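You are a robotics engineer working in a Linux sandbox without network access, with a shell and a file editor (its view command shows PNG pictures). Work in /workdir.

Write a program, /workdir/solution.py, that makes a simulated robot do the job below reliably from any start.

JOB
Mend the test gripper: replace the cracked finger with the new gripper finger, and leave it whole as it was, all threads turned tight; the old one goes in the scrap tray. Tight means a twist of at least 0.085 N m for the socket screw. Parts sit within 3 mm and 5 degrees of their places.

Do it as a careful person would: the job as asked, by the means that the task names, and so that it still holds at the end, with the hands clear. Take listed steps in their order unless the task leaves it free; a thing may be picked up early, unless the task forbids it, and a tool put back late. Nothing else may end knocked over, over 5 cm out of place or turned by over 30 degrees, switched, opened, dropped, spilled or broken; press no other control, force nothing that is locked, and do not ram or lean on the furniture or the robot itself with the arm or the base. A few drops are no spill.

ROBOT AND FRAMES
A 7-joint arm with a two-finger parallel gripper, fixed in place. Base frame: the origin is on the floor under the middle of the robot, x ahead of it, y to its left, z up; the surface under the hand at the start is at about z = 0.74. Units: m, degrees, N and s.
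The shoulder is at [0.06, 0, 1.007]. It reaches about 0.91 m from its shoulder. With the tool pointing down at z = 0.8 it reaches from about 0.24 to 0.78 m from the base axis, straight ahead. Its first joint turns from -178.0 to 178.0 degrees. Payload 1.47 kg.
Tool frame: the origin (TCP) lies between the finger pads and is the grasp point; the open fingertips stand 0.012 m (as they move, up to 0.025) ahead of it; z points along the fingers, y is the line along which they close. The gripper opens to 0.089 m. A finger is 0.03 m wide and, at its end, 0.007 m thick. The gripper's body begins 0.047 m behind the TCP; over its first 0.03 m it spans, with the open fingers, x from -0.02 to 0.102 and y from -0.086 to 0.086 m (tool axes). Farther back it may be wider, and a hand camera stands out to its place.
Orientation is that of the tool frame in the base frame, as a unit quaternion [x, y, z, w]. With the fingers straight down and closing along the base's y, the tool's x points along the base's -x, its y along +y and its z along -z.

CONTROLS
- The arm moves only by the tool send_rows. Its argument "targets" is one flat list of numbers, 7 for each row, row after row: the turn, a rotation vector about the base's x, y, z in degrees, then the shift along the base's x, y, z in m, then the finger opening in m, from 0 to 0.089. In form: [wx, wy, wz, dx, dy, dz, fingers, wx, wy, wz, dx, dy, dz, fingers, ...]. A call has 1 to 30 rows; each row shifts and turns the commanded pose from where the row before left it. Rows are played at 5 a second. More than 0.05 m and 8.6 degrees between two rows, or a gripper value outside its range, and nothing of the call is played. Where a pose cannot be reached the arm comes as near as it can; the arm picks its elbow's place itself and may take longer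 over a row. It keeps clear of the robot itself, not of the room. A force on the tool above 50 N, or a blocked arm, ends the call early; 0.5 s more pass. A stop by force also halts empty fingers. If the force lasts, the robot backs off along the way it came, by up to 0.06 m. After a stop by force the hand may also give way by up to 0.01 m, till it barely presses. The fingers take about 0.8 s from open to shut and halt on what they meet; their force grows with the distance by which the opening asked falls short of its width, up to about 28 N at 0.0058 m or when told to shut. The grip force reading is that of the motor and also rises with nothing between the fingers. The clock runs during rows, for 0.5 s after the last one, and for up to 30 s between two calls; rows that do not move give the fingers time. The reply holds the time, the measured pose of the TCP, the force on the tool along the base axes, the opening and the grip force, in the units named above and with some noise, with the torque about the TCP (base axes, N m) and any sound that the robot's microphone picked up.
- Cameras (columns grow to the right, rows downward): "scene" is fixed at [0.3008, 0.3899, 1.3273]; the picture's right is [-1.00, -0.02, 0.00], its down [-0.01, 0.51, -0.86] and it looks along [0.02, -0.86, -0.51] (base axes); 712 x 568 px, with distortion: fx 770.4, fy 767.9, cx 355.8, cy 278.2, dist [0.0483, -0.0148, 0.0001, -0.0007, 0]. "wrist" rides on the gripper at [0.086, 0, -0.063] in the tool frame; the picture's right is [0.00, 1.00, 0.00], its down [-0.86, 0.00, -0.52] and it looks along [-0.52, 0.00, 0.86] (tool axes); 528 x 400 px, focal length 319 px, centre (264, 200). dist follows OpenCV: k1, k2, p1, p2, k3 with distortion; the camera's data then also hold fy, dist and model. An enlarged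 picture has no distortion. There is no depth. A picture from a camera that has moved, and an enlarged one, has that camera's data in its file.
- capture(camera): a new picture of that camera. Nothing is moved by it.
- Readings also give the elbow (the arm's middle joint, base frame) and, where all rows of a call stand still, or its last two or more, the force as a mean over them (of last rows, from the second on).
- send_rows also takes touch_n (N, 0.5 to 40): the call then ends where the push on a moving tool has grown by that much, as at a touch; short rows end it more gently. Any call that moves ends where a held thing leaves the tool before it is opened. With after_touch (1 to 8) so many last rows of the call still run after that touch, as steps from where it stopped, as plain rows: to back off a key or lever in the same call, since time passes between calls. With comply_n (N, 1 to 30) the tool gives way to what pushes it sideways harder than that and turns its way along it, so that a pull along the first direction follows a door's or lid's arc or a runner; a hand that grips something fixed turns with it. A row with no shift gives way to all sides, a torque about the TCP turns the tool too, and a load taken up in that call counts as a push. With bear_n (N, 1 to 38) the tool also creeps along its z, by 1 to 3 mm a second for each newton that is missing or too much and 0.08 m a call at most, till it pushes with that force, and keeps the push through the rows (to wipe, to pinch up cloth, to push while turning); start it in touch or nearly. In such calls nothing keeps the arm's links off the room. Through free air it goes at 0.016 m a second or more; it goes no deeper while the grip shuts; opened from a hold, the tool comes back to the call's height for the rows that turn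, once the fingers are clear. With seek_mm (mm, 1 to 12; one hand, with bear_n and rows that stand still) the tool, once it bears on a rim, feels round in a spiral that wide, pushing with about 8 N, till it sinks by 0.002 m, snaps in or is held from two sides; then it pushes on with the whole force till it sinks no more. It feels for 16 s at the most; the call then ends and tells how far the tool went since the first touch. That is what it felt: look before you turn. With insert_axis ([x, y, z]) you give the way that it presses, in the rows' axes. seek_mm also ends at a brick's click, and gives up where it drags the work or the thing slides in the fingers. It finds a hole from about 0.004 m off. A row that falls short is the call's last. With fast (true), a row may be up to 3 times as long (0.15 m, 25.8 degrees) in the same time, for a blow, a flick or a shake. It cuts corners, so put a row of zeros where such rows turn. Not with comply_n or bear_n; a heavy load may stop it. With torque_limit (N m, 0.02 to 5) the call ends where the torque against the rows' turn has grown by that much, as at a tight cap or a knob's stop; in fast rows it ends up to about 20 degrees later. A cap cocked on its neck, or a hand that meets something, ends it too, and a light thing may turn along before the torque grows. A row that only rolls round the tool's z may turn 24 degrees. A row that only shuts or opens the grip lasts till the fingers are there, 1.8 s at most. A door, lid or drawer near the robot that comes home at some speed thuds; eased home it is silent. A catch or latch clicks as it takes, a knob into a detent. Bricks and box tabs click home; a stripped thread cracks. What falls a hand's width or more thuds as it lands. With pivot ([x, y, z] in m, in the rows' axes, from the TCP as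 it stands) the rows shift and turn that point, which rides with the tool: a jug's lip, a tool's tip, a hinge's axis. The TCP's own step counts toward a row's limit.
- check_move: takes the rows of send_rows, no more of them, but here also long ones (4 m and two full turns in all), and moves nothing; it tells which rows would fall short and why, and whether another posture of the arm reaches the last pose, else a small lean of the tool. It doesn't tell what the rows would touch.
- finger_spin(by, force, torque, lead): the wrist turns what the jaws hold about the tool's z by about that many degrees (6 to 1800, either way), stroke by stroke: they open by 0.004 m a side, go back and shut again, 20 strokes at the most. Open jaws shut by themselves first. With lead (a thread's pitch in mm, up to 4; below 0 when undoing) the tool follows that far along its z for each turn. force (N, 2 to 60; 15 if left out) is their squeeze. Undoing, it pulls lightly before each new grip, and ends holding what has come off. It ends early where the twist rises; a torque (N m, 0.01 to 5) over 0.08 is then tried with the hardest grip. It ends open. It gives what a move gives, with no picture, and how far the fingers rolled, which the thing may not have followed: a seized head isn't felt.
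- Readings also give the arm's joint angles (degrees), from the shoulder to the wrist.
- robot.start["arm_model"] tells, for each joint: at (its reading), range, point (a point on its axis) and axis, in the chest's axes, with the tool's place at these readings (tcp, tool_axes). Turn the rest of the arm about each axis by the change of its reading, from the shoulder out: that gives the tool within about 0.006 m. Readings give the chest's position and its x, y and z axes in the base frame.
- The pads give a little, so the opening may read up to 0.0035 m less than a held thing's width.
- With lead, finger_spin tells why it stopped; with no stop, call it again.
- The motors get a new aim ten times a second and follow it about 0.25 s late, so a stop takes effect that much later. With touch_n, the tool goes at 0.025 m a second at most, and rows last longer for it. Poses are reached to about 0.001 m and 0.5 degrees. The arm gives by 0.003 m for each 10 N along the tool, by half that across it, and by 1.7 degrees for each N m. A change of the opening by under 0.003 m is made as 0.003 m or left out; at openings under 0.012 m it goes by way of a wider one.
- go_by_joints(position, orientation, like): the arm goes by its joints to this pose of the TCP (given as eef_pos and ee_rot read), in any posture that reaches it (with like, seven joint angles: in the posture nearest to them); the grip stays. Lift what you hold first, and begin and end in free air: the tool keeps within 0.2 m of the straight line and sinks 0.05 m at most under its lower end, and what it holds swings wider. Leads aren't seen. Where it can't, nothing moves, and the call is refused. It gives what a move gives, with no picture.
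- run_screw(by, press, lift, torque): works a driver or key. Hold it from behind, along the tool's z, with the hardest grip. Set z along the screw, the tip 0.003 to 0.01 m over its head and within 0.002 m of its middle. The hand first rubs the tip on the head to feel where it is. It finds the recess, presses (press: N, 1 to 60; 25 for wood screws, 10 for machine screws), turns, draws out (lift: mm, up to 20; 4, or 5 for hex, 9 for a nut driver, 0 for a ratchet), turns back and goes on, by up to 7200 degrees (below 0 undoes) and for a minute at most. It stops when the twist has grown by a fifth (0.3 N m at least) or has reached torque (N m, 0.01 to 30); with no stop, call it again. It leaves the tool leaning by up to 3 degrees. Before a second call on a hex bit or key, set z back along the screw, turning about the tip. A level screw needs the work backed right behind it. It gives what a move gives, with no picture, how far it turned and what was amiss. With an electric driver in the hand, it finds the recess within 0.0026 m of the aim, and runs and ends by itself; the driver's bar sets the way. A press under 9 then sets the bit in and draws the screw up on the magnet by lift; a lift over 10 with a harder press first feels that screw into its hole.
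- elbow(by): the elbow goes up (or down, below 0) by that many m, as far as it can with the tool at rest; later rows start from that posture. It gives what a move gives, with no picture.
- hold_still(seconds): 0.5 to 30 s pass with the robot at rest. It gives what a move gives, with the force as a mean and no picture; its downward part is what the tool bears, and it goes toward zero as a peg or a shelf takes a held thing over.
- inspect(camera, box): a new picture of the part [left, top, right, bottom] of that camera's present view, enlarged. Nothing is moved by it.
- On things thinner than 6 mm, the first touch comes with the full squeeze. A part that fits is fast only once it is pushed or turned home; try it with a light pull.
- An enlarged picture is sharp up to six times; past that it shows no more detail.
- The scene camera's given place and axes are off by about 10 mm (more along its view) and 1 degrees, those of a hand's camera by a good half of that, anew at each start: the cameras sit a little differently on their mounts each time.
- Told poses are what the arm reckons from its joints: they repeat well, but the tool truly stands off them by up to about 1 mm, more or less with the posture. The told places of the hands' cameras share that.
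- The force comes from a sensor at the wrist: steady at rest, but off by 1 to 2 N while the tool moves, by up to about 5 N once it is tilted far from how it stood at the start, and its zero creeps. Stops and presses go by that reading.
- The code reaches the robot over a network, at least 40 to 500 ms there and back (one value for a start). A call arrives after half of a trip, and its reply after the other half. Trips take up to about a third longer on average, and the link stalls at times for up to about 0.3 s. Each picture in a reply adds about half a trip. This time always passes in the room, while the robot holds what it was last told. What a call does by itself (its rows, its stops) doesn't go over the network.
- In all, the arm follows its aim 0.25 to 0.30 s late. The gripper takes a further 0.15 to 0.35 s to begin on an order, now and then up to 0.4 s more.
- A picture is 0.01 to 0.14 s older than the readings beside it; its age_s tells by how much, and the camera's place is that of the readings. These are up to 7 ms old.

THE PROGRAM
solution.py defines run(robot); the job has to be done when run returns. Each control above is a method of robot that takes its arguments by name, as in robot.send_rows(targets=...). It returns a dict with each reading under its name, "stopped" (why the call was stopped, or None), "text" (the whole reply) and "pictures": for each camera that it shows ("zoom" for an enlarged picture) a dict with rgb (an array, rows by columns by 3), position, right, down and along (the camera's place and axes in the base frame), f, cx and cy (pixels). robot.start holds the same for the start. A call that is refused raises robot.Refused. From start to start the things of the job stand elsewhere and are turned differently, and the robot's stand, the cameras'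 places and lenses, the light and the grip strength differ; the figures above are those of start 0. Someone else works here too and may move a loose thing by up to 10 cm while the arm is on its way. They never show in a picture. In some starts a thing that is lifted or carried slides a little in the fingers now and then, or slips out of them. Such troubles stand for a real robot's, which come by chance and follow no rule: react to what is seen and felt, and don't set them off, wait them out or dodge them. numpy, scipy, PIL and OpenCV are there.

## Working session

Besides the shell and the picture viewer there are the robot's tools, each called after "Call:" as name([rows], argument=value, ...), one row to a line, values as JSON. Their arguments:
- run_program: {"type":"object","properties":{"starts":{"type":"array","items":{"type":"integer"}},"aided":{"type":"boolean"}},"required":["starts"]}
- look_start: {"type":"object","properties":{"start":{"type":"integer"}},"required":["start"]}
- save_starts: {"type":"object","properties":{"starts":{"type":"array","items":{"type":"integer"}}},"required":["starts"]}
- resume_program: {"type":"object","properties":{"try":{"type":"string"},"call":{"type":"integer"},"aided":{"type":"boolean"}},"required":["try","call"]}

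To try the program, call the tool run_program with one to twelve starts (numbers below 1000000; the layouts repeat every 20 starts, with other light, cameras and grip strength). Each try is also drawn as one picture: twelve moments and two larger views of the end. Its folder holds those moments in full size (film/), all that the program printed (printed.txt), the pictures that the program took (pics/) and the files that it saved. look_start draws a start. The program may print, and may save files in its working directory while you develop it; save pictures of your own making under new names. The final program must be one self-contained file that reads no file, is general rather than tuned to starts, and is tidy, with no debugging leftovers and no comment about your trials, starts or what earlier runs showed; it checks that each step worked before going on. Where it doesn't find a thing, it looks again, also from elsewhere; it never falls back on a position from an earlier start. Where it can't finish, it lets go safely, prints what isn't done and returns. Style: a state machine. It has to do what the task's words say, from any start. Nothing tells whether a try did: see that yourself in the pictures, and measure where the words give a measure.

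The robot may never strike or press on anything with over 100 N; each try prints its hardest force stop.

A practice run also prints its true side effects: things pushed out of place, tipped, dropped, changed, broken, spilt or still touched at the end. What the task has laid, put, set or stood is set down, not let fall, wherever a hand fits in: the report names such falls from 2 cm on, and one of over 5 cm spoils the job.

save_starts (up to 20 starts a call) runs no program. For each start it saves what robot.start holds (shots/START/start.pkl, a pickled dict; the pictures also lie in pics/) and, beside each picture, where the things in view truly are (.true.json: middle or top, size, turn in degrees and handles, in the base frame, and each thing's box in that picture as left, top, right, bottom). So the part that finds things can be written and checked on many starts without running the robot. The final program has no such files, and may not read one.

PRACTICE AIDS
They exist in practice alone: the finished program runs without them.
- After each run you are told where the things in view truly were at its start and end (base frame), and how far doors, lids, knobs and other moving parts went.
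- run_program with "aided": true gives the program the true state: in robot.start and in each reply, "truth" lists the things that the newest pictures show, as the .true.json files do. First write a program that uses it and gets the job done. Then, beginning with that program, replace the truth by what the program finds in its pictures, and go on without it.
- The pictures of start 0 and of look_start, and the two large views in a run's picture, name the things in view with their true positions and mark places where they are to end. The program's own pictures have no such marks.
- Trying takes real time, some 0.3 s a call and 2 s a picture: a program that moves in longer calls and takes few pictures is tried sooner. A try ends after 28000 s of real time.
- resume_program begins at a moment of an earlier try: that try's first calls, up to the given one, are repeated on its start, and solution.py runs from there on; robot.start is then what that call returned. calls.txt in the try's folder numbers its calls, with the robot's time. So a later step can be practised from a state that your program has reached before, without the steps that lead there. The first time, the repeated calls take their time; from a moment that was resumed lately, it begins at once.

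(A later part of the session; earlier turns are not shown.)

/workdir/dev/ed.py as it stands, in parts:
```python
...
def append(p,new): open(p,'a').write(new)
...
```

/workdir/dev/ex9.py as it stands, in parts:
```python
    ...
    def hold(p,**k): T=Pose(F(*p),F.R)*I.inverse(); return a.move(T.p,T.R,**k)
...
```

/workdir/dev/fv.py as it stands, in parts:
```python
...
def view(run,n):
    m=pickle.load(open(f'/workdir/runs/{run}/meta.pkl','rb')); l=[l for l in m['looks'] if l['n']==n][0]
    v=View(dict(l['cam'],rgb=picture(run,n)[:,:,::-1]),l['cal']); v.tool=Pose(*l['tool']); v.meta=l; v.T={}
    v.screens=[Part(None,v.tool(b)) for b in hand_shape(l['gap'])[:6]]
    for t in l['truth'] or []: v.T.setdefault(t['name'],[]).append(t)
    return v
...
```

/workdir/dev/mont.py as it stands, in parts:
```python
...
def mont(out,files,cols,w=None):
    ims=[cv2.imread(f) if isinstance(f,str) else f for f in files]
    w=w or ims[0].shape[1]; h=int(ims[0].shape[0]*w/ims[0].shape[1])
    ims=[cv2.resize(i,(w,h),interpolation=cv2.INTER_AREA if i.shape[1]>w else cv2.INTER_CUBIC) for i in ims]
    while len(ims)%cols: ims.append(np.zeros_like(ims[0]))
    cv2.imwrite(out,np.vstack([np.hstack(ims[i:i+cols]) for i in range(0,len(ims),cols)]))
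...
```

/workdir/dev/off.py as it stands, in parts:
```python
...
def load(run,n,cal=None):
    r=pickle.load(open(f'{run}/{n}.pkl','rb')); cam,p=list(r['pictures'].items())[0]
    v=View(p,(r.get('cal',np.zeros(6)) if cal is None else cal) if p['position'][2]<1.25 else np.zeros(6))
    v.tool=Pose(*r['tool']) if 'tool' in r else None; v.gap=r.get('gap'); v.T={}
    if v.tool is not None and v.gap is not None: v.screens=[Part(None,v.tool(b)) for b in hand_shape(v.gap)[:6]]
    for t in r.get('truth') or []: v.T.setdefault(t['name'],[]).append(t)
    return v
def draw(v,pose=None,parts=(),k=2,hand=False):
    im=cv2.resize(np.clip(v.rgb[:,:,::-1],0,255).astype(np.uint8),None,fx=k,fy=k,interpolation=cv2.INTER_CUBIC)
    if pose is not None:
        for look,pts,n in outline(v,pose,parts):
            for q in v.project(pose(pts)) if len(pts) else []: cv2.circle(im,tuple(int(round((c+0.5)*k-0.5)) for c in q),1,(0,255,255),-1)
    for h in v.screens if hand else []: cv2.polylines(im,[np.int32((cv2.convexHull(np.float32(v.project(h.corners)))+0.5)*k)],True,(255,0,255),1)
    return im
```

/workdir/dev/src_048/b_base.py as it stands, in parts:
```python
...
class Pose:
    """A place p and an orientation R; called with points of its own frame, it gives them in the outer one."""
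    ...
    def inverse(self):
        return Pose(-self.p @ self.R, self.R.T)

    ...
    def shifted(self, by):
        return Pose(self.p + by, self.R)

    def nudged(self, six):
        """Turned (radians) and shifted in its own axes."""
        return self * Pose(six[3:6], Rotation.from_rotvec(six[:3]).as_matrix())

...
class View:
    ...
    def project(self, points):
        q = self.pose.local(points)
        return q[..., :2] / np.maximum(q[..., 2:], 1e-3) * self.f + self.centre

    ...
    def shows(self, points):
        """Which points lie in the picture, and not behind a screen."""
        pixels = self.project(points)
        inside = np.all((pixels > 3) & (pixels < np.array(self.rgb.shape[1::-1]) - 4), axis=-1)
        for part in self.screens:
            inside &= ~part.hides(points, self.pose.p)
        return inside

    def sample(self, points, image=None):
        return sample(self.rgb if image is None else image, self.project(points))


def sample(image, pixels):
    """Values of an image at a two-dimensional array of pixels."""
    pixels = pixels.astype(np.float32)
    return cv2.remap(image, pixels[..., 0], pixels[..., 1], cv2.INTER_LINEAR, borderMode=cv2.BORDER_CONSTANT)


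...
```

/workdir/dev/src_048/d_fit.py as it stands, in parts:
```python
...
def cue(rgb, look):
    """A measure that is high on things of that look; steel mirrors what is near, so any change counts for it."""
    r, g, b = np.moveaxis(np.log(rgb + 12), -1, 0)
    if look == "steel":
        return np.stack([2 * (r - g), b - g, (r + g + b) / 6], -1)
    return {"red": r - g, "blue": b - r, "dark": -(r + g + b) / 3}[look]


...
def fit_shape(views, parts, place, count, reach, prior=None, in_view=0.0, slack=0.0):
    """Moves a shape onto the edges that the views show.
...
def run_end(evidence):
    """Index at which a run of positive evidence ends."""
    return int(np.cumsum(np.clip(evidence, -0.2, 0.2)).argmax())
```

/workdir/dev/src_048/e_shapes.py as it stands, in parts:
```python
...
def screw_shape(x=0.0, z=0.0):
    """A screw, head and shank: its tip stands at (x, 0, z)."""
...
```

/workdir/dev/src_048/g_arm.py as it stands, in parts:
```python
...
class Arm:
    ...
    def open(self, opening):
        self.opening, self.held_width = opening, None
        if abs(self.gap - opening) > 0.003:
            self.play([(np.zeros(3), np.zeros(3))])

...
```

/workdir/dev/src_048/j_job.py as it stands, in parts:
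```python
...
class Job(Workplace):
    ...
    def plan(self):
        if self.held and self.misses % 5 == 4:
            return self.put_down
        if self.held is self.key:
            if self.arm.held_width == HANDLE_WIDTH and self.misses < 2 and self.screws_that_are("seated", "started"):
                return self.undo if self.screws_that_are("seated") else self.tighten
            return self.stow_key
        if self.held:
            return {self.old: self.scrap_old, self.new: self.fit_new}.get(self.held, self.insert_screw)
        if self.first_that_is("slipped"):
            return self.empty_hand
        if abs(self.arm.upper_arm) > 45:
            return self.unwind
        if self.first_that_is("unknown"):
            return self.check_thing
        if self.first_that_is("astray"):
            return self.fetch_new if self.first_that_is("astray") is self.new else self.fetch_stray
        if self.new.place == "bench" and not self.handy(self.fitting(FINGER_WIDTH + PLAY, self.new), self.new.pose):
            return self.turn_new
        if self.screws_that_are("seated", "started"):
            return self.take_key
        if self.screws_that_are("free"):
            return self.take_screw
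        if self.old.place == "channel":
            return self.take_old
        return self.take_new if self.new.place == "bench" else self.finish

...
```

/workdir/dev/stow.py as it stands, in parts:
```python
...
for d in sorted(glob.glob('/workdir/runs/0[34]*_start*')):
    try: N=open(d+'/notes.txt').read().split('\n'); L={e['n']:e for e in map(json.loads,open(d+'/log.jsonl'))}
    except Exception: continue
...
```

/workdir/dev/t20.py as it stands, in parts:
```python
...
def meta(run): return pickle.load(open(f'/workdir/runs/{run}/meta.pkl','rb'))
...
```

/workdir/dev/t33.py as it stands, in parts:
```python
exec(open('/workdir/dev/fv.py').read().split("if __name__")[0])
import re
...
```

View /workdir/dev/m.png

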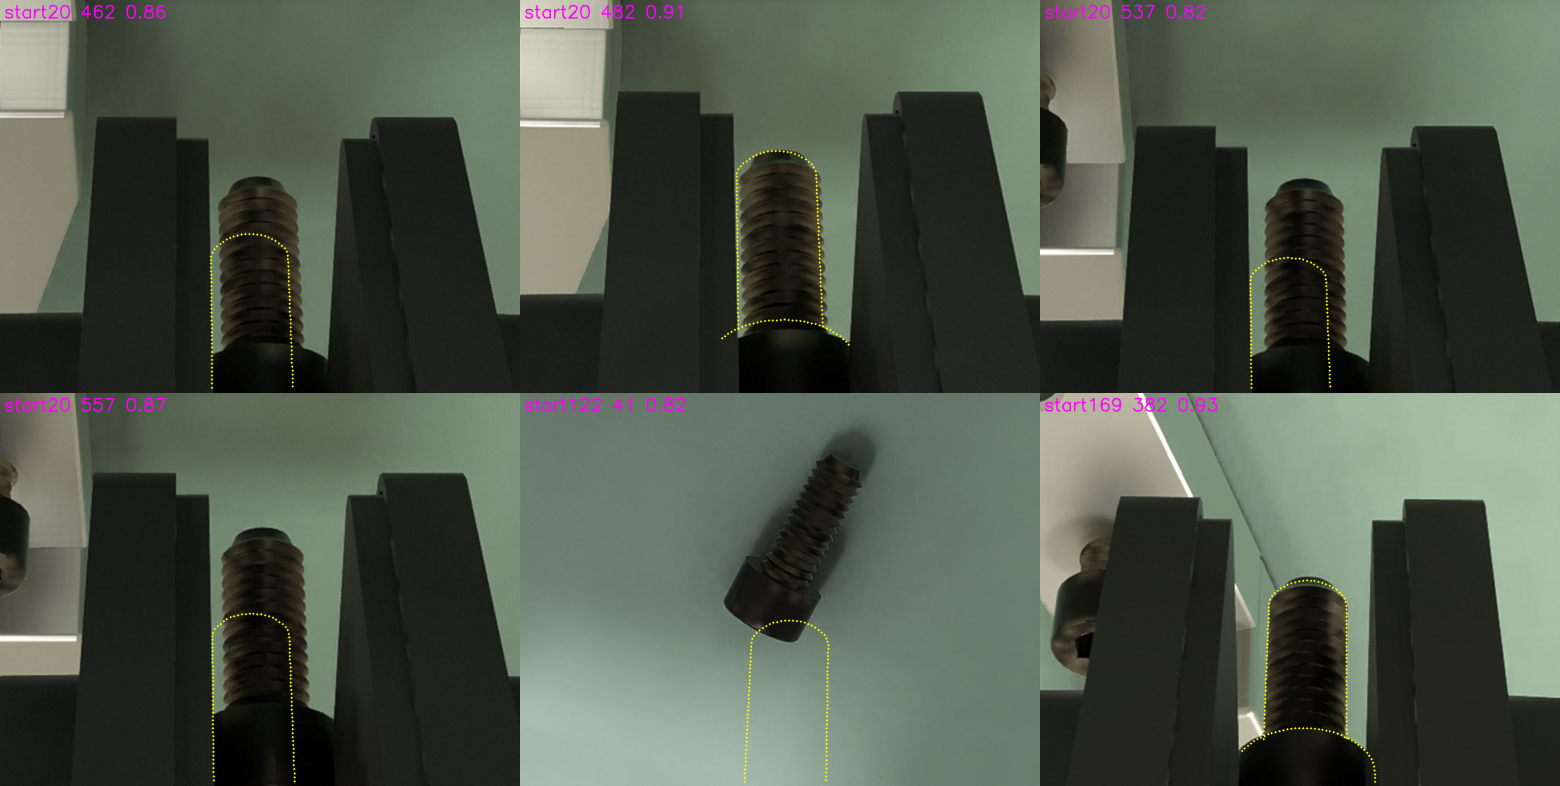

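```bash
cd /workdir; cat src/d_fit.py src/f_find.py; cat dev/off.py; cat dev/fv.py
```

```text
# ---------------------------------------------------------------- fitting shapes to pictures

def box(x, y, z):
    return np.stack(np.meshgrid(x, y, z, indexing="ij"), -1).reshape(-1, 3).astype(float)


def prism(radius, z, sides=24, at=(0.0, 0.0), start=0.0):
    angles = np.radians(start + np.arange(sides) * 360.0 / sides)
    return np.array([[at[0] + radius * np.cos(a), at[1] + radius * np.sin(a), c] for c in z for a in angles])


def rounded_box(half, radius, z):
    angles = np.radians([0, 45, 90])
    corner = np.array([[np.cos(a) * np.cos(b), np.sin(a) * np.cos(b), np.sin(b)] for a in angles for b in angles])
    corner = np.array(half) - radius + radius * corner
    return np.concatenate([corner * signs for signs in box((-1, 1), (-1, 1), (-1, 1))]) + [0, 0, z]


def cue(rgb, look):
    """A measure that is high on things of that look; steel mirrors what is near, so any change counts for it."""
    r, g, b = np.moveaxis(np.log(rgb + 12), -1, 0)
    if look == "steel":
        return np.stack([2 * (r - g), b - g, (r + g + b) / 6], -1)
    return {"red": r - g, "blue": b - r, "dark": -(r + g + b) / 3}[look]


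class Part:
    """A convex piece of a thing. Its outline is looked for if it has a look; unless flat, it hides what is behind."""

    def __init__(self, look, corners):
        self.look, self.corners = look, np.array(corners, float)
        self.walls = None
        if np.linalg.matrix_rank(self.corners - self.corners[0], 1e-6) == 3:
            self.walls = np.unique(ConvexHull(self.corners).equations.round(6), axis=0)

    def hides(self, points, eye):
        start = points @ self.walls[:, :3].T + self.walls[:, 3] + 0.0002
        rate = (eye - points) @ self.walls[:, :3].T
        crossing = -start / np.where(np.abs(rate) < 1e-9, 1e-9, rate)
        return np.where(rate <= -1e-9, crossing, 0).max(1) < np.where(rate > -1e-9, crossing, 1).min(1)


def outline(view, pose, parts, spacing=4.0):
    """Points along a shape's outline in a view: for each part its look, its points and their outward normals."""
    eye, found = pose.local(view.pose.p), []
    for part in parts:
        if part.look is None:
            continue
        pixels = view.project(pose(part.corners)).astype(np.float32)
        order = cv2.convexHull(pixels, returnPoints=False).ravel()
        corners, sides = part.corners[order], np.roll(pixels[order], -1, 0) - pixels[order]
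        lengths = np.linalg.norm(sides, axis=1) + 1e-6
        ends = np.cumsum(lengths)
        along = np.arange(spacing / 2, ends[-1], max(spacing, ends[-1] / 250))
        i = np.searchsorted(ends, along)
        share = (1 - (ends[i] - along) / lengths[i])[:, None]
        points = corners[i] * (1 - share) + np.roll(corners, -1, 0)[i] * share
        normals = np.column_stack([sides[i, 1], -sides[i, 0]]) / lengths[i, None]
        keep = np.ones(len(points), bool)
        for other in parts:
            if other is not part and other.walls is not None and len(points):
                keep &= ~other.hides(points, eye)
        if keep.any():
            found.append((part.look, points[keep], normals[keep]))
    return found


def find_edges(view, look, pixels, normals, reach):
    """Looks for an edge along each normal; gives how far out it lies (pixels) and how strong it is."""
    offsets = np.arange(-round(2 * reach) - 6, round(2 * reach) + 7) / 2
    tangents = normals[:, ::-1] * [1, -1]
    profile = sum(sample(view.rgb, (pixels + t * tangents)[:, None] + offsets[:, None] * normals[:, None])
                  for t in (-2, -1, 0, 1, 2)) / 5
    measure = cue(profile, look)
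    drop = (measure[:, :-6] + measure[:, 1:-5] - measure[:, 5:-1] - measure[:, 6:]) / 2
    drop = np.linalg.norm(drop, axis=-1) if drop.ndim == 3 else drop
    offsets = offsets[3:-3]
    summit = (drop >= np.roll(drop, 1, 1)) & (drop >= np.roll(drop, -1, 1)) & (np.abs(offsets) <= reach)
    best = (drop * summit * np.exp(-0.5 * (offsets / reach) ** 2)).argmax(1)
    rows = np.arange(len(best))
    steep = np.linalg.norm(profile[:, 5:-1] - profile[:, 1:-5], axis=-1) * (np.abs(offsets - offsets[best, None]) < 2)
    steep = np.clip(steep - 0.6 * steep.max(1, keepdims=True), 0, None) + 1e-9
    return steep @ offsets / steep.sum(1), (drop * summit)[rows, best]


def fit_shape(views, parts, place, count, reach, prior=None, in_view=0.0, slack=0.0):
    """Moves a shape onto the edges that the views show.

    place(x) gives its pose for `count` numbers that start at 0, and prior(x) may add misfits in m. The edges are
    looked for within `reach` (m) at first. Gives the pose and the share of the visible outline that lies on
    edges, when each view may be off by `slack`; if less of it than `in_view` is visible, that counts against it.
    """
    x = np.zeros(count)
    spans = [reach, reach]
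    while spans[-1] > 0.0008:
        spans.append(spans[-1] * 0.6)
    for span in spans:
        pose, seen, whole = place(x), [], 0
        for view in views:
            for look, points, normals in outline(view, pose, parts):
                whole, visible = whole + len(points), view.shows(pose(points))
                if not visible.any():
                    continue
                points, normals = points[visible], normals[visible]
                pixel = np.median(view.pose.local(pose(points))[:, 2]) / view.f
                at = view.project(pose(points))
                out, strength = find_edges(view, look, at, normals, max(2.0, span / pixel))
                weight = np.clip(strength / 0.08 - 0.3, 0, 1)
                seen.append((view, points, normals, (at * normals).sum(1) + out, weight, pixel))
        if not seen:
            return pose, 0.0

        def misfit(x):
            pose = place(x)
            return np.concatenate([((view.project(pose(points)) * normals).sum(1) - edge) * pixel
                                   for view, points, normals, edge, _, pixel in seen])

        def slopes(function):
            return np.column_stack([(function(x + d) - function(x)) / 1e-5 for d in np.eye(count) * 1e-5])

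        weight = np.concatenate([s[4] for s in seen])
        off, slope = misfit(x), slopes(misfit)
        extra, extra_slope = (prior(x), slopes(prior)) if prior else (np.zeros(0), np.zeros((0, count)))
        change = np.zeros(count)
        for _ in range(6):
            w = weight / (1 + ((off + slope @ change) / (span / 4)) ** 2)
            normal = slope.T @ (slope * w[:, None]) + extra_slope.T @ extra_slope + 1e-5 * np.eye(count)
            change = -np.linalg.solve(normal, slope.T @ (w * off) + extra_slope.T @ extra)
        x = x + change
    size = np.linalg.norm(np.ptp(np.concatenate([part.corners for part in parts]), axis=0))
    shifts = np.array(list(product(np.linspace(-slack, slack, 5), repeat=2)))
    hits = Counter()
    for view, points, normals, edge, weight, pixel in seen:
        off = ((view.project(place(x)(points)) * normals).sum(1) - edge) * pixel + shifts @ normals.T
        hits[view] += np.sum((np.abs(off) < max(0.0004, 0.006 * size, 1.2 * pixel)) & (weight > 0.3), axis=1)
    return place(x), sum(map(max, hits.values())) / max(sum(len(s[1]) for s in seen), 60, in_view * whole)


def fit_best(views, parts, places, count, reach, prior=None):
    """fit_shape from several starts; gives the fit with most of its outline on edges."""
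    return max((fit_shape(views, parts, place, count, reach, prior) for place in places), key=lambda fit: fit[1])


def fit_freely(views, parts, starts, rounds, possible):
    """Fits a shape in all six directions from some poses, and then again and again from round about the best fits.

    Only fits with a `possible` pose count.
    """
    corners = np.concatenate([part.corners for part in parts])
    middle = Pose((corners.min(0) + corners.max(0)) / 2, np.eye(3))
    size, random = np.linalg.norm(np.ptp(corners, axis=0)), np.random.default_rng(0)
    stiffness = np.array([0.02, 0.02, 0.02, 0, 0, 0])

    def fit(start):
        pose, share = fit_shape(views, parts, lambda x: (start * middle).nudged(x) * middle.inverse(), 6,
                                0.002 + 0.03 * size, lambda x: stiffness * x, 0.55, 0.0005)
        return (pose, share) if possible(pose) else (start, 0.0)

    fits = sorted(map(fit, starts), key=lambda fit: -fit[1])
    for _ in range(rounds):
        if fits[0][1] > 0.85:
            break
        hops = random.normal(0, [0.15] * 3 + [0.06 * size] * 3, (40, 6))
        starts = [(pose * middle).nudged(hop) * middle.inverse() for (pose, _), hop in zip(cycle(fits[:5]), hops)]
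        fits = sorted(fits + [fit(start) for start in starts], key=lambda fit: -fit[1])
    return fits[0]


def run_end(evidence):
    """Index at which a run of positive evidence ends."""
    return int(np.cumsum(np.clip(evidence, -0.2, 0.2)).argmax())

# ---------------------------------------------------------------- searching pictures for things

def difference(view, earlier):
    """How much each pixel differs from all near it in an earlier view, leaving out changes of the light."""
    rows, columns = np.indices(view.rgb.shape[:2])
    now = np.log(blur(view.rgb, 0.8) + 12)
    then = np.log(blur(earlier.sample(view.on_level(np.dstack([columns, rows]), BENCH + 0.01)), 0.8) + 12)
    now -= cv2.medianBlur(np.uint8(np.clip((now - then) * 100 + 128, 0, 255)), 51).astype(np.float32) / 100 - 1.28
    near = np.ones((3, 3), np.uint8)
    return np.maximum(now - cv2.dilate(then, near), cv2.erode(then, near) - now).max(-1)


def colour_maps(view):
    """For each kind of colour, a picture from -1 (not that colour) to 1; 0 where the hand is in the way."""
    r, g, b = np.moveaxis(np.log(blur(view.rgb, 0.8) + 12), -1, 0)
    greenness = g - (r + b) / 2
    bench = (greenness > 0.08) & (greenness < 0.2) & (g >= np.median(g) - 0.3)
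    if bench.sum() < 500:
        bench = greenness >= np.percentile(greenness, 95)
    warm, cool, light = (m - np.median(m[bench]) for m in (r - g, b - g, g))
    maps = {"bench": np.minimum((0.065 - np.abs(warm)) / 0.025, (0.2 - np.abs(cool)) / 0.05),
            "red": (warm - 0.5) / 0.1,
            "blue": (b - r - 0.35) / 0.15,
            "dark": (-light - 0.3) / 0.15,
            "cream": np.minimum.reduce([(warm - 0.08) / 0.03, (0.35 - warm) / 0.05, (light + 0.3) / 0.15])}
    if view.earlier:
        bare = np.maximum(np.minimum(maps["bench"], (light + 0.6) / 0.1), maps["red"])
        maps["changed"] = np.minimum((difference(view, view.earlier) - 0.1) / 0.06, 0.5 - 1.5 * bare)
    seen = np.ones(g.shape, np.uint8)
    for part in view.screens:
        corners = part.corners[view.pose.local(part.corners)[:, 2] > 0.01]
        if len(corners) > 2:
            cv2.fillConvexPoly(seen, cv2.convexHull(np.int32(view.project(corners))), 0)
    seen = cv2.erode(seen, np.ones((9, 9), np.uint8))
    return {name: np.float32(np.clip(m, -1, 1) * seen) for name, m in maps.items()}


def find_pattern(views, marks, around, half, step, yaws, allowed=None):
    """Searches level places within `half` of a point for a pattern; gives its frame on the bench and a score up to 1.

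    Each mark is (colour, weight, x range, y range, height over the bench). allowed(points) may rule places out.
    """
    size = int(max(np.hypot(x, y) for _, _, xs, ys, _ in marks for x in xs for y in ys) / step) + 2
    grid = level_grid(Pose([around[0], around[1], BENCH], np.eye(3)), [half + size * step] * 2, step)
    maps, layers = [colour_maps(view) for view in views], {}
    for colour, z in {(mark[0], mark[4]) for mark in marks}:
        layer = sum(view.sample(grid + z * UP, blur(m[colour], 0.3 * step * view.f / (view.pose.p[2] - BENCH)))
                    for view, m in zip(views, maps))
        layers[colour, z] = np.clip(layer, -1, 1)
    places = grid[size:-size, size:-size]
    barred = ~allowed(places) if allowed else np.zeros(places.shape[:2], bool)
    best = (-1.0, Pose.flat(places[0, 0], 0))
    for yaw in yaws:
        kernels = {key: np.zeros((2 * size + 1,) * 2, np.float32) for key in layers}
        for colour, weight, xs, ys, z in marks:
            corners = (box(xs, ys, [0])[[0, 1, 3, 2]] @ turn(UP, yaw).T)[:, :2] / step + size
            area = cv2.fillConvexPoly(np.zeros_like(kernels[colour, z]), np.int32(corners * 16), 1.0, shift=4)
            kernels[colour, z] += weight * area / area.sum()
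        score = sum(cv2.matchTemplate(layers[key], kernels[key], cv2.TM_CCORR) for key in layers)
        score = np.where(barred, -1, blur(score, 1.0) / sum(abs(mark[1]) for mark in marks))
        if score.max() > best[0]:
            best = (float(score.max()), Pose.flat(places.reshape(-1, 3)[score.argmax()], yaw))
    return best[1], best[0]


def search(views, marks, around, half, step, period=360, allowed=None):
    """find_pattern over all headings, and then more finely near the best."""
    rough, _ = find_pattern(views, marks, around, half, step, np.arange(0, period, 10), allowed)
    return find_pattern(views, marks, rough.p, 2 * step, step / 3, rough.yaw + np.arange(-8, 9, 2), allowed)
# offline helpers
import glob,sys,pickle,json,time
for f in sorted(glob.glob('/workdir/src/*.py')): exec(open(f).read())
sys.path.insert(0,'/workdir/dev')
from mont import mont
def true_fixture(T):
    cf=T['cracked finger'][0]; yaw=cf['yaw']+90; f=Pose.flat([*cf['centre'][:2],BENCH],yaw)
    return Pose.flat(f(0.037,-0.003,0),yaw)
def load(run,n,cal=None):
    r=pickle.load(open(f'{run}/{n}.pkl','rb')); cam,p=list(r['pictures'].items())[0]
    v=View(p,(r.get('cal',np.zeros(6)) if cal is None else cal) if p['position'][2]<1.25 else np.zeros(6))
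    v.tool=Pose(*r['tool']) if 'tool' in r else None; v.gap=r.get('gap'); v.T={}
    if v.tool is not None and v.gap is not None: v.screens=[Part(None,v.tool(b)) for b in hand_shape(v.gap)[:6]]
    for t in r.get('truth') or []: v.T.setdefault(t['name'],[]).append(t)
    return v
def draw(v,pose=None,parts=(),k=2,hand=False):
    im=cv2.resize(np.clip(v.rgb[:,:,::-1],0,255).astype(np.uint8),None,fx=k,fy=k,interpolation=cv2.INTER_CUBIC)
    if pose is not None:
        for look,pts,n in outline(v,pose,parts):
            for q in v.project(pose(pts)) if len(pts) else []: cv2.circle(im,tuple(int(round((c+0.5)*k-0.5)) for c in q),1,(0,255,255),-1)
    for h in v.screens if hand else []: cv2.polylines(im,[np.int32((cv2.convexHull(np.float32(v.project(h.corners)))+0.5)*k)],True,(255,0,255),1)
    return im
# fv.py RUN cols width n1 n2 ... : draws the last fit made with the picture of call n (n+ = best fit)
exec(open('/workdir/dev/off.py').read())
def picture(run,n):
    m=pickle.load(open(f'/workdir/runs/{run}/meta.pkl','rb')); i=[l['n'] for l in m['looks']].index(n)
    return cv2.imread([f for f in sorted(glob.glob(f'/workdir/runs/{run}/pics/*.png'),key=lambda f:int(f.split('/')[-1].split('_')[0])) if '/000_' not in f and 'scene' not in f][i])
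def view(run,n):
    m=pickle.load(open(f'/workdir/runs/{run}/meta.pkl','rb')); l=[l for l in m['looks'] if l['n']==n][0]
    v=View(dict(l['cam'],rgb=picture(run,n)[:,:,::-1]),l['cal']); v.tool=Pose(*l['tool']); v.meta=l; v.T={}
    v.screens=[Part(None,v.tool(b)) for b in hand_shape(l['gap'])[:6]]
    for t in l['truth'] or []: v.T.setdefault(t['name'],[]).append(t)
    return v
if __name__=='__main__':
    ims=[]; run=sys.argv[1]
    for a in sys.argv[4:]:
        if ':' in a: run,a=a.split(':')
        m=pickle.load(open(f'/workdir/runs/{run}/meta.pkl','rb'))
        n=int(a); im=cv2.resize(picture(run,n),None,fx=2,fy=2,interpolation=cv2.INTER_CUBIC)
        fs=[(f['share'],px) for f in m['fits'] for k,px in f['px'] if k==n]
        for f in fs[-3:]:
            for q in np.float32(f[1]): cv2.circle(im,tuple(int(round((c+0.5)*2-0.5)) for c in q),2,(0,255,255),-1)
        cv2.putText(im,f"{run[4:]} {n} {fs[-1][0]:.2f}" if fs else f'{run[4:]} {n}',(8,36),0,1.2,(255,0,255),2); ims.append(im)
    mont('/workdir/dev/m.png',ims,int(sys.argv[2]),int(sys.argv[3]))
```

```bash
cd /workdir; export OMP_NUM_THREADS=1; cat > dev/t35.py <<'E'
__name__='x'; exec(open('/workdir/dev/fv.py').read())
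import re
rows=[]; ims=[]
shape=screw_shape(); corners=np.concatenate([p.corners for p in shape])
for d in sorted(glob.glob('/workdir/runs/0[234]*_start*')):
    run=d.split('/')[-1]
    if int(run[:3]) in (31,32,33,34,35,37,38,43,44,45,46) or int(run[:3])<21: continue
    try: N=open(d+'/notes.txt').read().split('\n'); m=pickle.load(open(d+'/meta.pkl','rb'))
    except Exception: continue
    looks={l['n']:l for l in m['looks']}
    for i,l in enumerate(N):
        g=re.match(r'\[(\d+) t\d+\] +fit_held (\[.*?\]) was (\[.*?\]) lean (\[.*?\])',l)
        if not g or looks.get(int(g[1]),{}).get('tag')!='insert_screw': continue
        v=view(run,int(g[1])); hold=Pose(*v.meta['hold'][1:]); old=np.array(eval(g[2]))
        end=hold(corners)[v.project(v.tool(hold(corners)))[:,1].argmin()]
        slides=np.arange(-0.009,0.009,0.0001)
        pts=end*[1,0,1]+slides[:,None]*[1,0,0]
        prof=v.sample(v.tool([pts])); dark=cue(prof,'dark')[0]; ok=v.shows(v.tool(pts))
        step=np.correlate(np.where(ok,dark,np.nan),np.repeat([1,-1],12)/12)
        k=np.nanargmax(step); s=slides[k+12]
        pr=' '.join(x.split()[-1] for x in N[i+1:i+4] if 'probe' in x)
        rows.append((run,g[1],round(np.degrees(np.arcsin(hold.R[0,2]))),round(s*1000,1),round(old[0]-hold.p[0]*1000,1),round(float(step[k]),2),int(ok.sum()),pr))
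        if abs(rows[-1][3]-rows[-1][4])>1.0:
            im=draw(v,k=1); q=v.project(v.tool(pts[k+12])); cv2.circle(im,(int(q[0]),int(q[1])),5,(0,0,255),-1); cv2.putText(im,f'{run[:3]}_{run[9:]} {g[1]} {rows[-1][3]} {rows[-1][4]}',(5,30),0,0.9,(255,0,255),2); ims.append(im)
print(len(rows),len(ims),'diff median',np.median([r[3]-r[4] for r in rows]),'min step',sorted(r[5] for r in rows)[:8])
for r in rows:
    if abs(r[3]-r[4])>1.0: print(*r)
mont('/workdir/dev/m.png',ims[:30],6,260)
E
time python3 dev/t35.py
```

```text
340 59 diff median 0.0 min step [0.03, 0.14, 0.15, 0.22, 0.23, 0.23, 0.24, 0.24]
021_start45 251 0 -6.7 0.2 0.7 180 -12.7
022_start14 216 0 1.0 -5.7 0.49 180 5.2 4.9 -5.5
023_start73 188 0 -7.8 -0.9 0.6 180 -13.6
025_start82 203 0 0.6 -6.2 1.29 180 4.8 5.0 -4.7
025_start82 237 0 0.1 -6.2 1.14 180 -4.1
025_start83 204 0 -6.9 -1.3 0.36 180 -13.4
025_start83 232 0 -7.8 -0.4 0.28 180 -1.1 -0.9 -1.1
025_start87 209 0 0.3 -2.0 0.84 180 -11.9
029_start93 190 0 -4.7 -0.3 0.32 180 -13.2
029_start94 221 0 -2.9 -1.1 0.5 180 -12.6
029_start95 244 0 0.8 -5.8 1.08 180 -5.1
029_start96 296 -13 -0.1 -6.4 0.84 180 1.5 1.6 1.5
036_start103 263 0 -4.9 -2.0 0.43 180 -13.0
036_start103 299 0 -2.7 -0.7 0.26 180 -12.7
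036_start115 214 0 -2.1 -0.0 0.42 180 -13.2
036_start115 246 0 -6.3 -1.4 0.42 180 -13.6
036_start125 273 0 -3.2 -1.7 0.62 180 -12.3
036_start5 304 -15 0.1 -5.3 1.26 180 1.0 1.1 1.3
036_start96 196 0 -5.9 0.1 0.15 180 -13.1
036_start96 227 0 -6.4 -0.6 0.36 180 -11.2
039_start131 193 0 -5.1 1.0 0.25 180 -13.1
039_start131 226 0 -7.2 0.5 0.31 180 -13.8
039_start136 202 0 -2.4 -0.5 0.26 180 -13.0
039_start136 236 0 -6.6 -0.6 0.36 180 -13.0
040_start140 205 0 -2.7 -0.4 0.33 180 -13.0
040_start143 318 0 -2.5 0.4 0.24 180 -13.2
040_start147 199 0 0.3 -4.3 0.79 180 3.1 3.1 -6.8
041_start143 225 0 -4.8 0.0 0.45 180 -13.4
041_start143 254 0 -3.7 -0.3 0.22 180 -11.5
041_start153 209 0 -2.7 -1.2 0.33 180 -1.0 -0.7 -13.3
041_start153 239 0 0.4 -4.1 0.64 180 3.4 3.9 -6.4
041_start154 222 0 -4.4 -1.9 0.69 180 -11.6
041_start156 264 0 -6.9 -0.4 0.37 180 -13.5
041_start156 343 -16 0.6 1.8 0.61 180 -12.9
042_start103 242 0 -7.7 -1.1 0.54 180 -13.5
042_start103 321 -12 2.3 -6.1 0.99 180 2.8 2.9 2.4
042_start103 340 -12 4.9 -5.1 1.04 180 1.2 -12.2
042_start103 381 -6 -4.2 -8.1 0.03 180 -5.2
042_start103 461 -20 1.0 -6.2 1.32 180 2.5 2.3 2.7
042_start103 480 -20 3.8 -2.4 1.22 180 0.9 0.9 0.7
042_start103 501 -20 4.7 -4.2 1.16 180 1.3 -11.8
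042_start103 538 0 -5.8 -1.2 0.31 180 -13.2
042_start143 196 0 -7.2 0.0 0.48 180 -0.7 -1.1 -1.1
042_start156 205 0 0.5 -6.3 0.5 180 -4.3
042_start156 242 0 -5.8 0.2 0.44 180 -13.0
042_start65 261 0 -7.1 -0.4 0.61 180 -13.1
047_start160 204 0 -7.8 -0.3 0.45 180 -13.0
047_start160 235 0 -2.1 -0.5 0.23 180 -13.4
047_start161 192 0 2.1 -4.8 1.09 180 4.2 4.1 -5.7
047_start163 205 0 -7.8 -1.4 0.48 180 -13.6
047_start163 239 0 -6.2 -0.4 0.14 180 -12.5
047_start168 242 0 -3.1 -0.8 0.57 180 -13.6
048_start160 340 0 -6.4 0.5 0.36 180 -12.5
048_start162 241 0 -6.9 0.5 0.43 180 -12.4
048_start20 462 -18 0.7 -5.1 0.89 180 2.2 2.6 2.6
048_start20 537 -20 0.6 -7.3 1.33 180 3.5 3.6 3.0
048_start20 557 -20 4.7 -3.8 1.34 180 1.8 0.7 1.6
048_start20 598 1 -6.5 0.1 0.23 180 -13.1
048_start55 259 -7 1.0 -0.1 1.28 180 -12.0
real	0m9.821s
user	0m8.153s
sys	0m0.362s
```

View /workdir/dev/m.png

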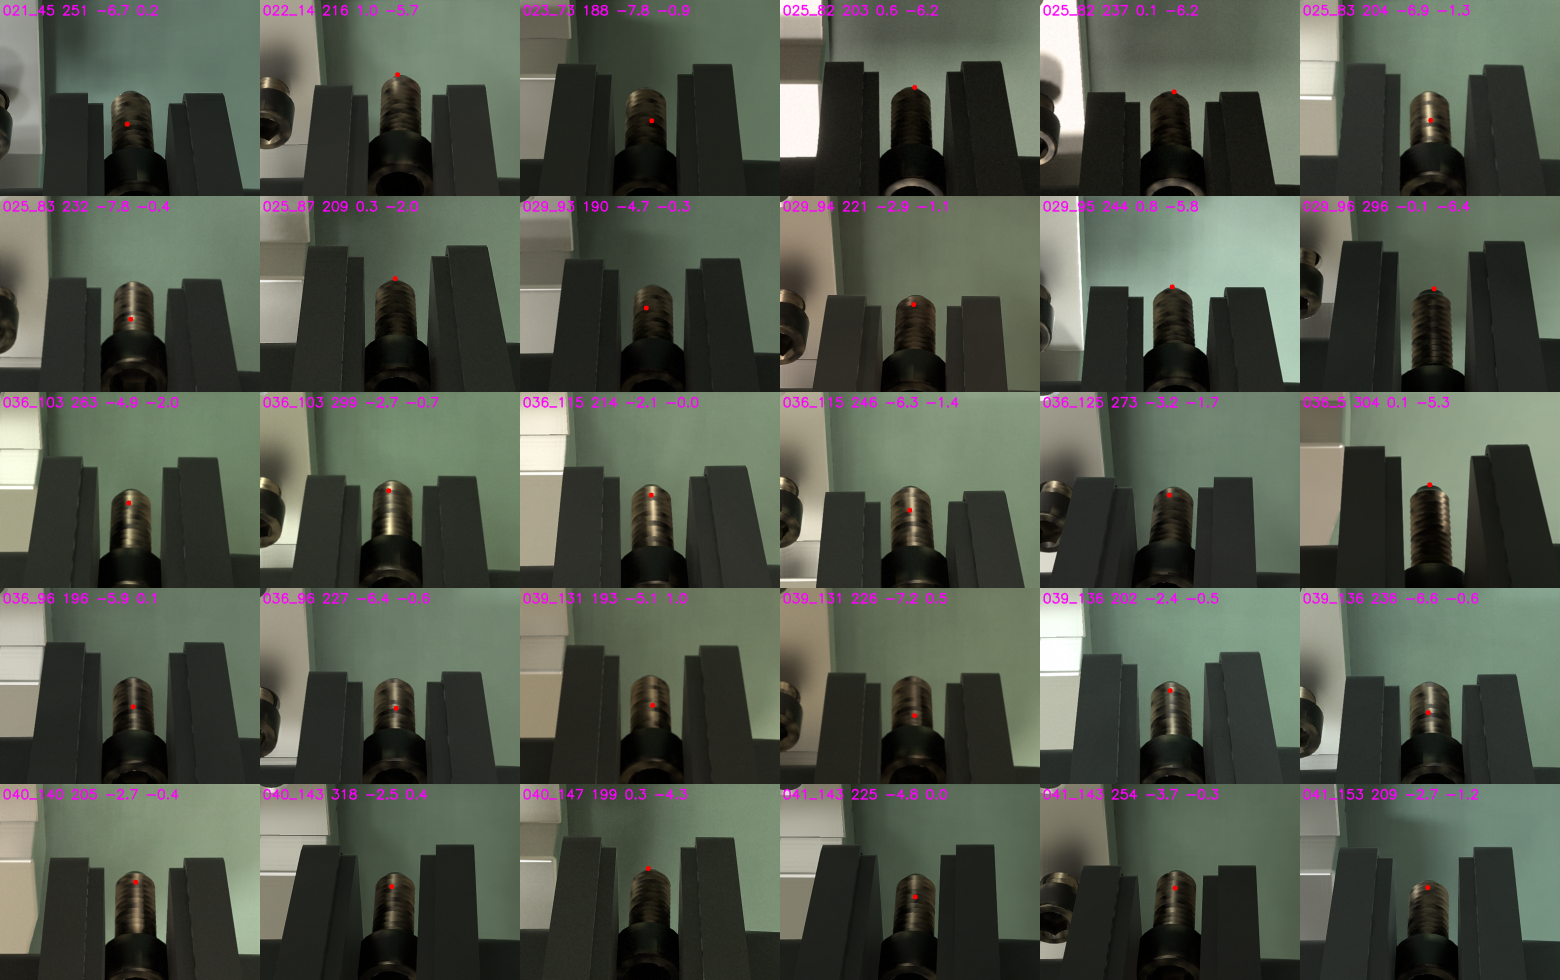

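```bash
cd /workdir; export OMP_NUM_THREADS=1; python3 - <<'E'
s=open('dev/t35.py').read()
a=s.index("        pts=end*"); b=s.index("        pr=")
s=s[:a]+'''        pts=end*[1,0,1]+slides[:,None]*[1,0,0]
        col=cue(v.sample(v.tool([pts+[0,y,0] for y in (-0.001,0,0.001)])),'steel'); ok=v.shows(v.tool(pts))
        diff=np.linalg.norm(col-np.median(col[:,-20:],(0,1)),axis=-1).mean(0)
        k=run_end(diff-np.median(diff[:30])/2)-12; s=slides[k+12]; step={k:np.median(diff[:30])}
        prior=np.array([0.5,0.02,0.5,0.05,0.5,20]); start=hold.shifted([s,0,0])
        pose,share=fit_shape([v],shape,lambda x:v.tool.nudged(x)*start,6,0.001,lambda x:prior*x); s2=(v.tool.inverse()*pose).p[0]-hold.p[0]; SH.append((share,s2-s))
'''+s[b:]
s=s.replace("rows=[];","SH=[]; rows=[];")+"\nSH=np.array(SH); print(np.percentile(SH,[0,1,10,50,90,99,100],axis=0).round(4))"
open('dev/t35.py','w').write(s)
E
time python3 dev/t35.py
```

```text
340 22 diff median -0.4 min step [0.08, 0.5, 0.52, 0.54, 0.54, 0.55, 0.55, 0.56]
022_start14 216 0 0.4 -5.7 0.72 180 5.2 4.9 -5.5
025_start82 203 0 0.2 -6.2 0.87 180 4.8 5.0 -4.7
025_start82 237 0 -0.2 -6.2 0.78 180 -4.1
025_start87 209 0 -0.3 -2.0 0.72 180 -11.9
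029_start95 244 0 0.3 -5.8 0.85 180 -5.1
029_start96 296 -13 -0.3 -6.4 0.73 180 1.5 1.6 1.5
036_start5 304 -15 -1.0 -5.3 1.07 180 1.0 1.1 1.3
036_start5 323 -15 3.0 4.3 1.11 180 -12.5
040_start147 199 0 -0.2 -4.3 0.67 180 3.1 3.1 -6.8
041_start153 239 0 -0.0 -4.1 0.8 180 3.4 3.9 -6.4
041_start156 343 -16 -0.4 1.8 0.67 180 -12.9
042_start103 321 -12 2.0 -6.1 1.01 180 2.8 2.9 2.4
042_start103 340 -12 4.4 -5.1 1.02 180 1.2 -12.2
042_start103 381 -6 -1.7 -8.1 0.08 180 -5.2
042_start103 461 -20 0.7 -6.2 1.0 180 2.5 2.3 2.7
042_start103 480 -20 3.5 -2.4 0.98 180 0.9 0.9 0.7
042_start103 501 -20 4.4 -4.2 0.93 180 1.3 -11.8
042_start156 205 0 -0.0 -6.3 0.59 180 -4.3
047_start161 192 0 1.6 -4.8 0.82 180 4.2 4.1 -5.7
048_start20 462 -18 0.4 -5.1 0.67 180 2.2 2.6 2.6
048_start20 537 -20 0.5 -7.3 0.73 180 3.5 3.6 3.0
048_start20 557 -20 4.6 -3.8 0.91 180 1.8 0.7 1.6
[[ 3.357e-01 -1.100e-03]
 [ 6.093e-01 -3.000e-04]
 [ 7.708e-01  2.000e-04]
 [ 8.485e-01  3.000e-04]
 [ 9.151e-01  6.000e-04]
 [ 9.665e-01  1.100e-03]
 [ 9.764e-01  1.300e-03]]
real	0m12.561s
user	0m12.170s
sys	0m0.192s
```

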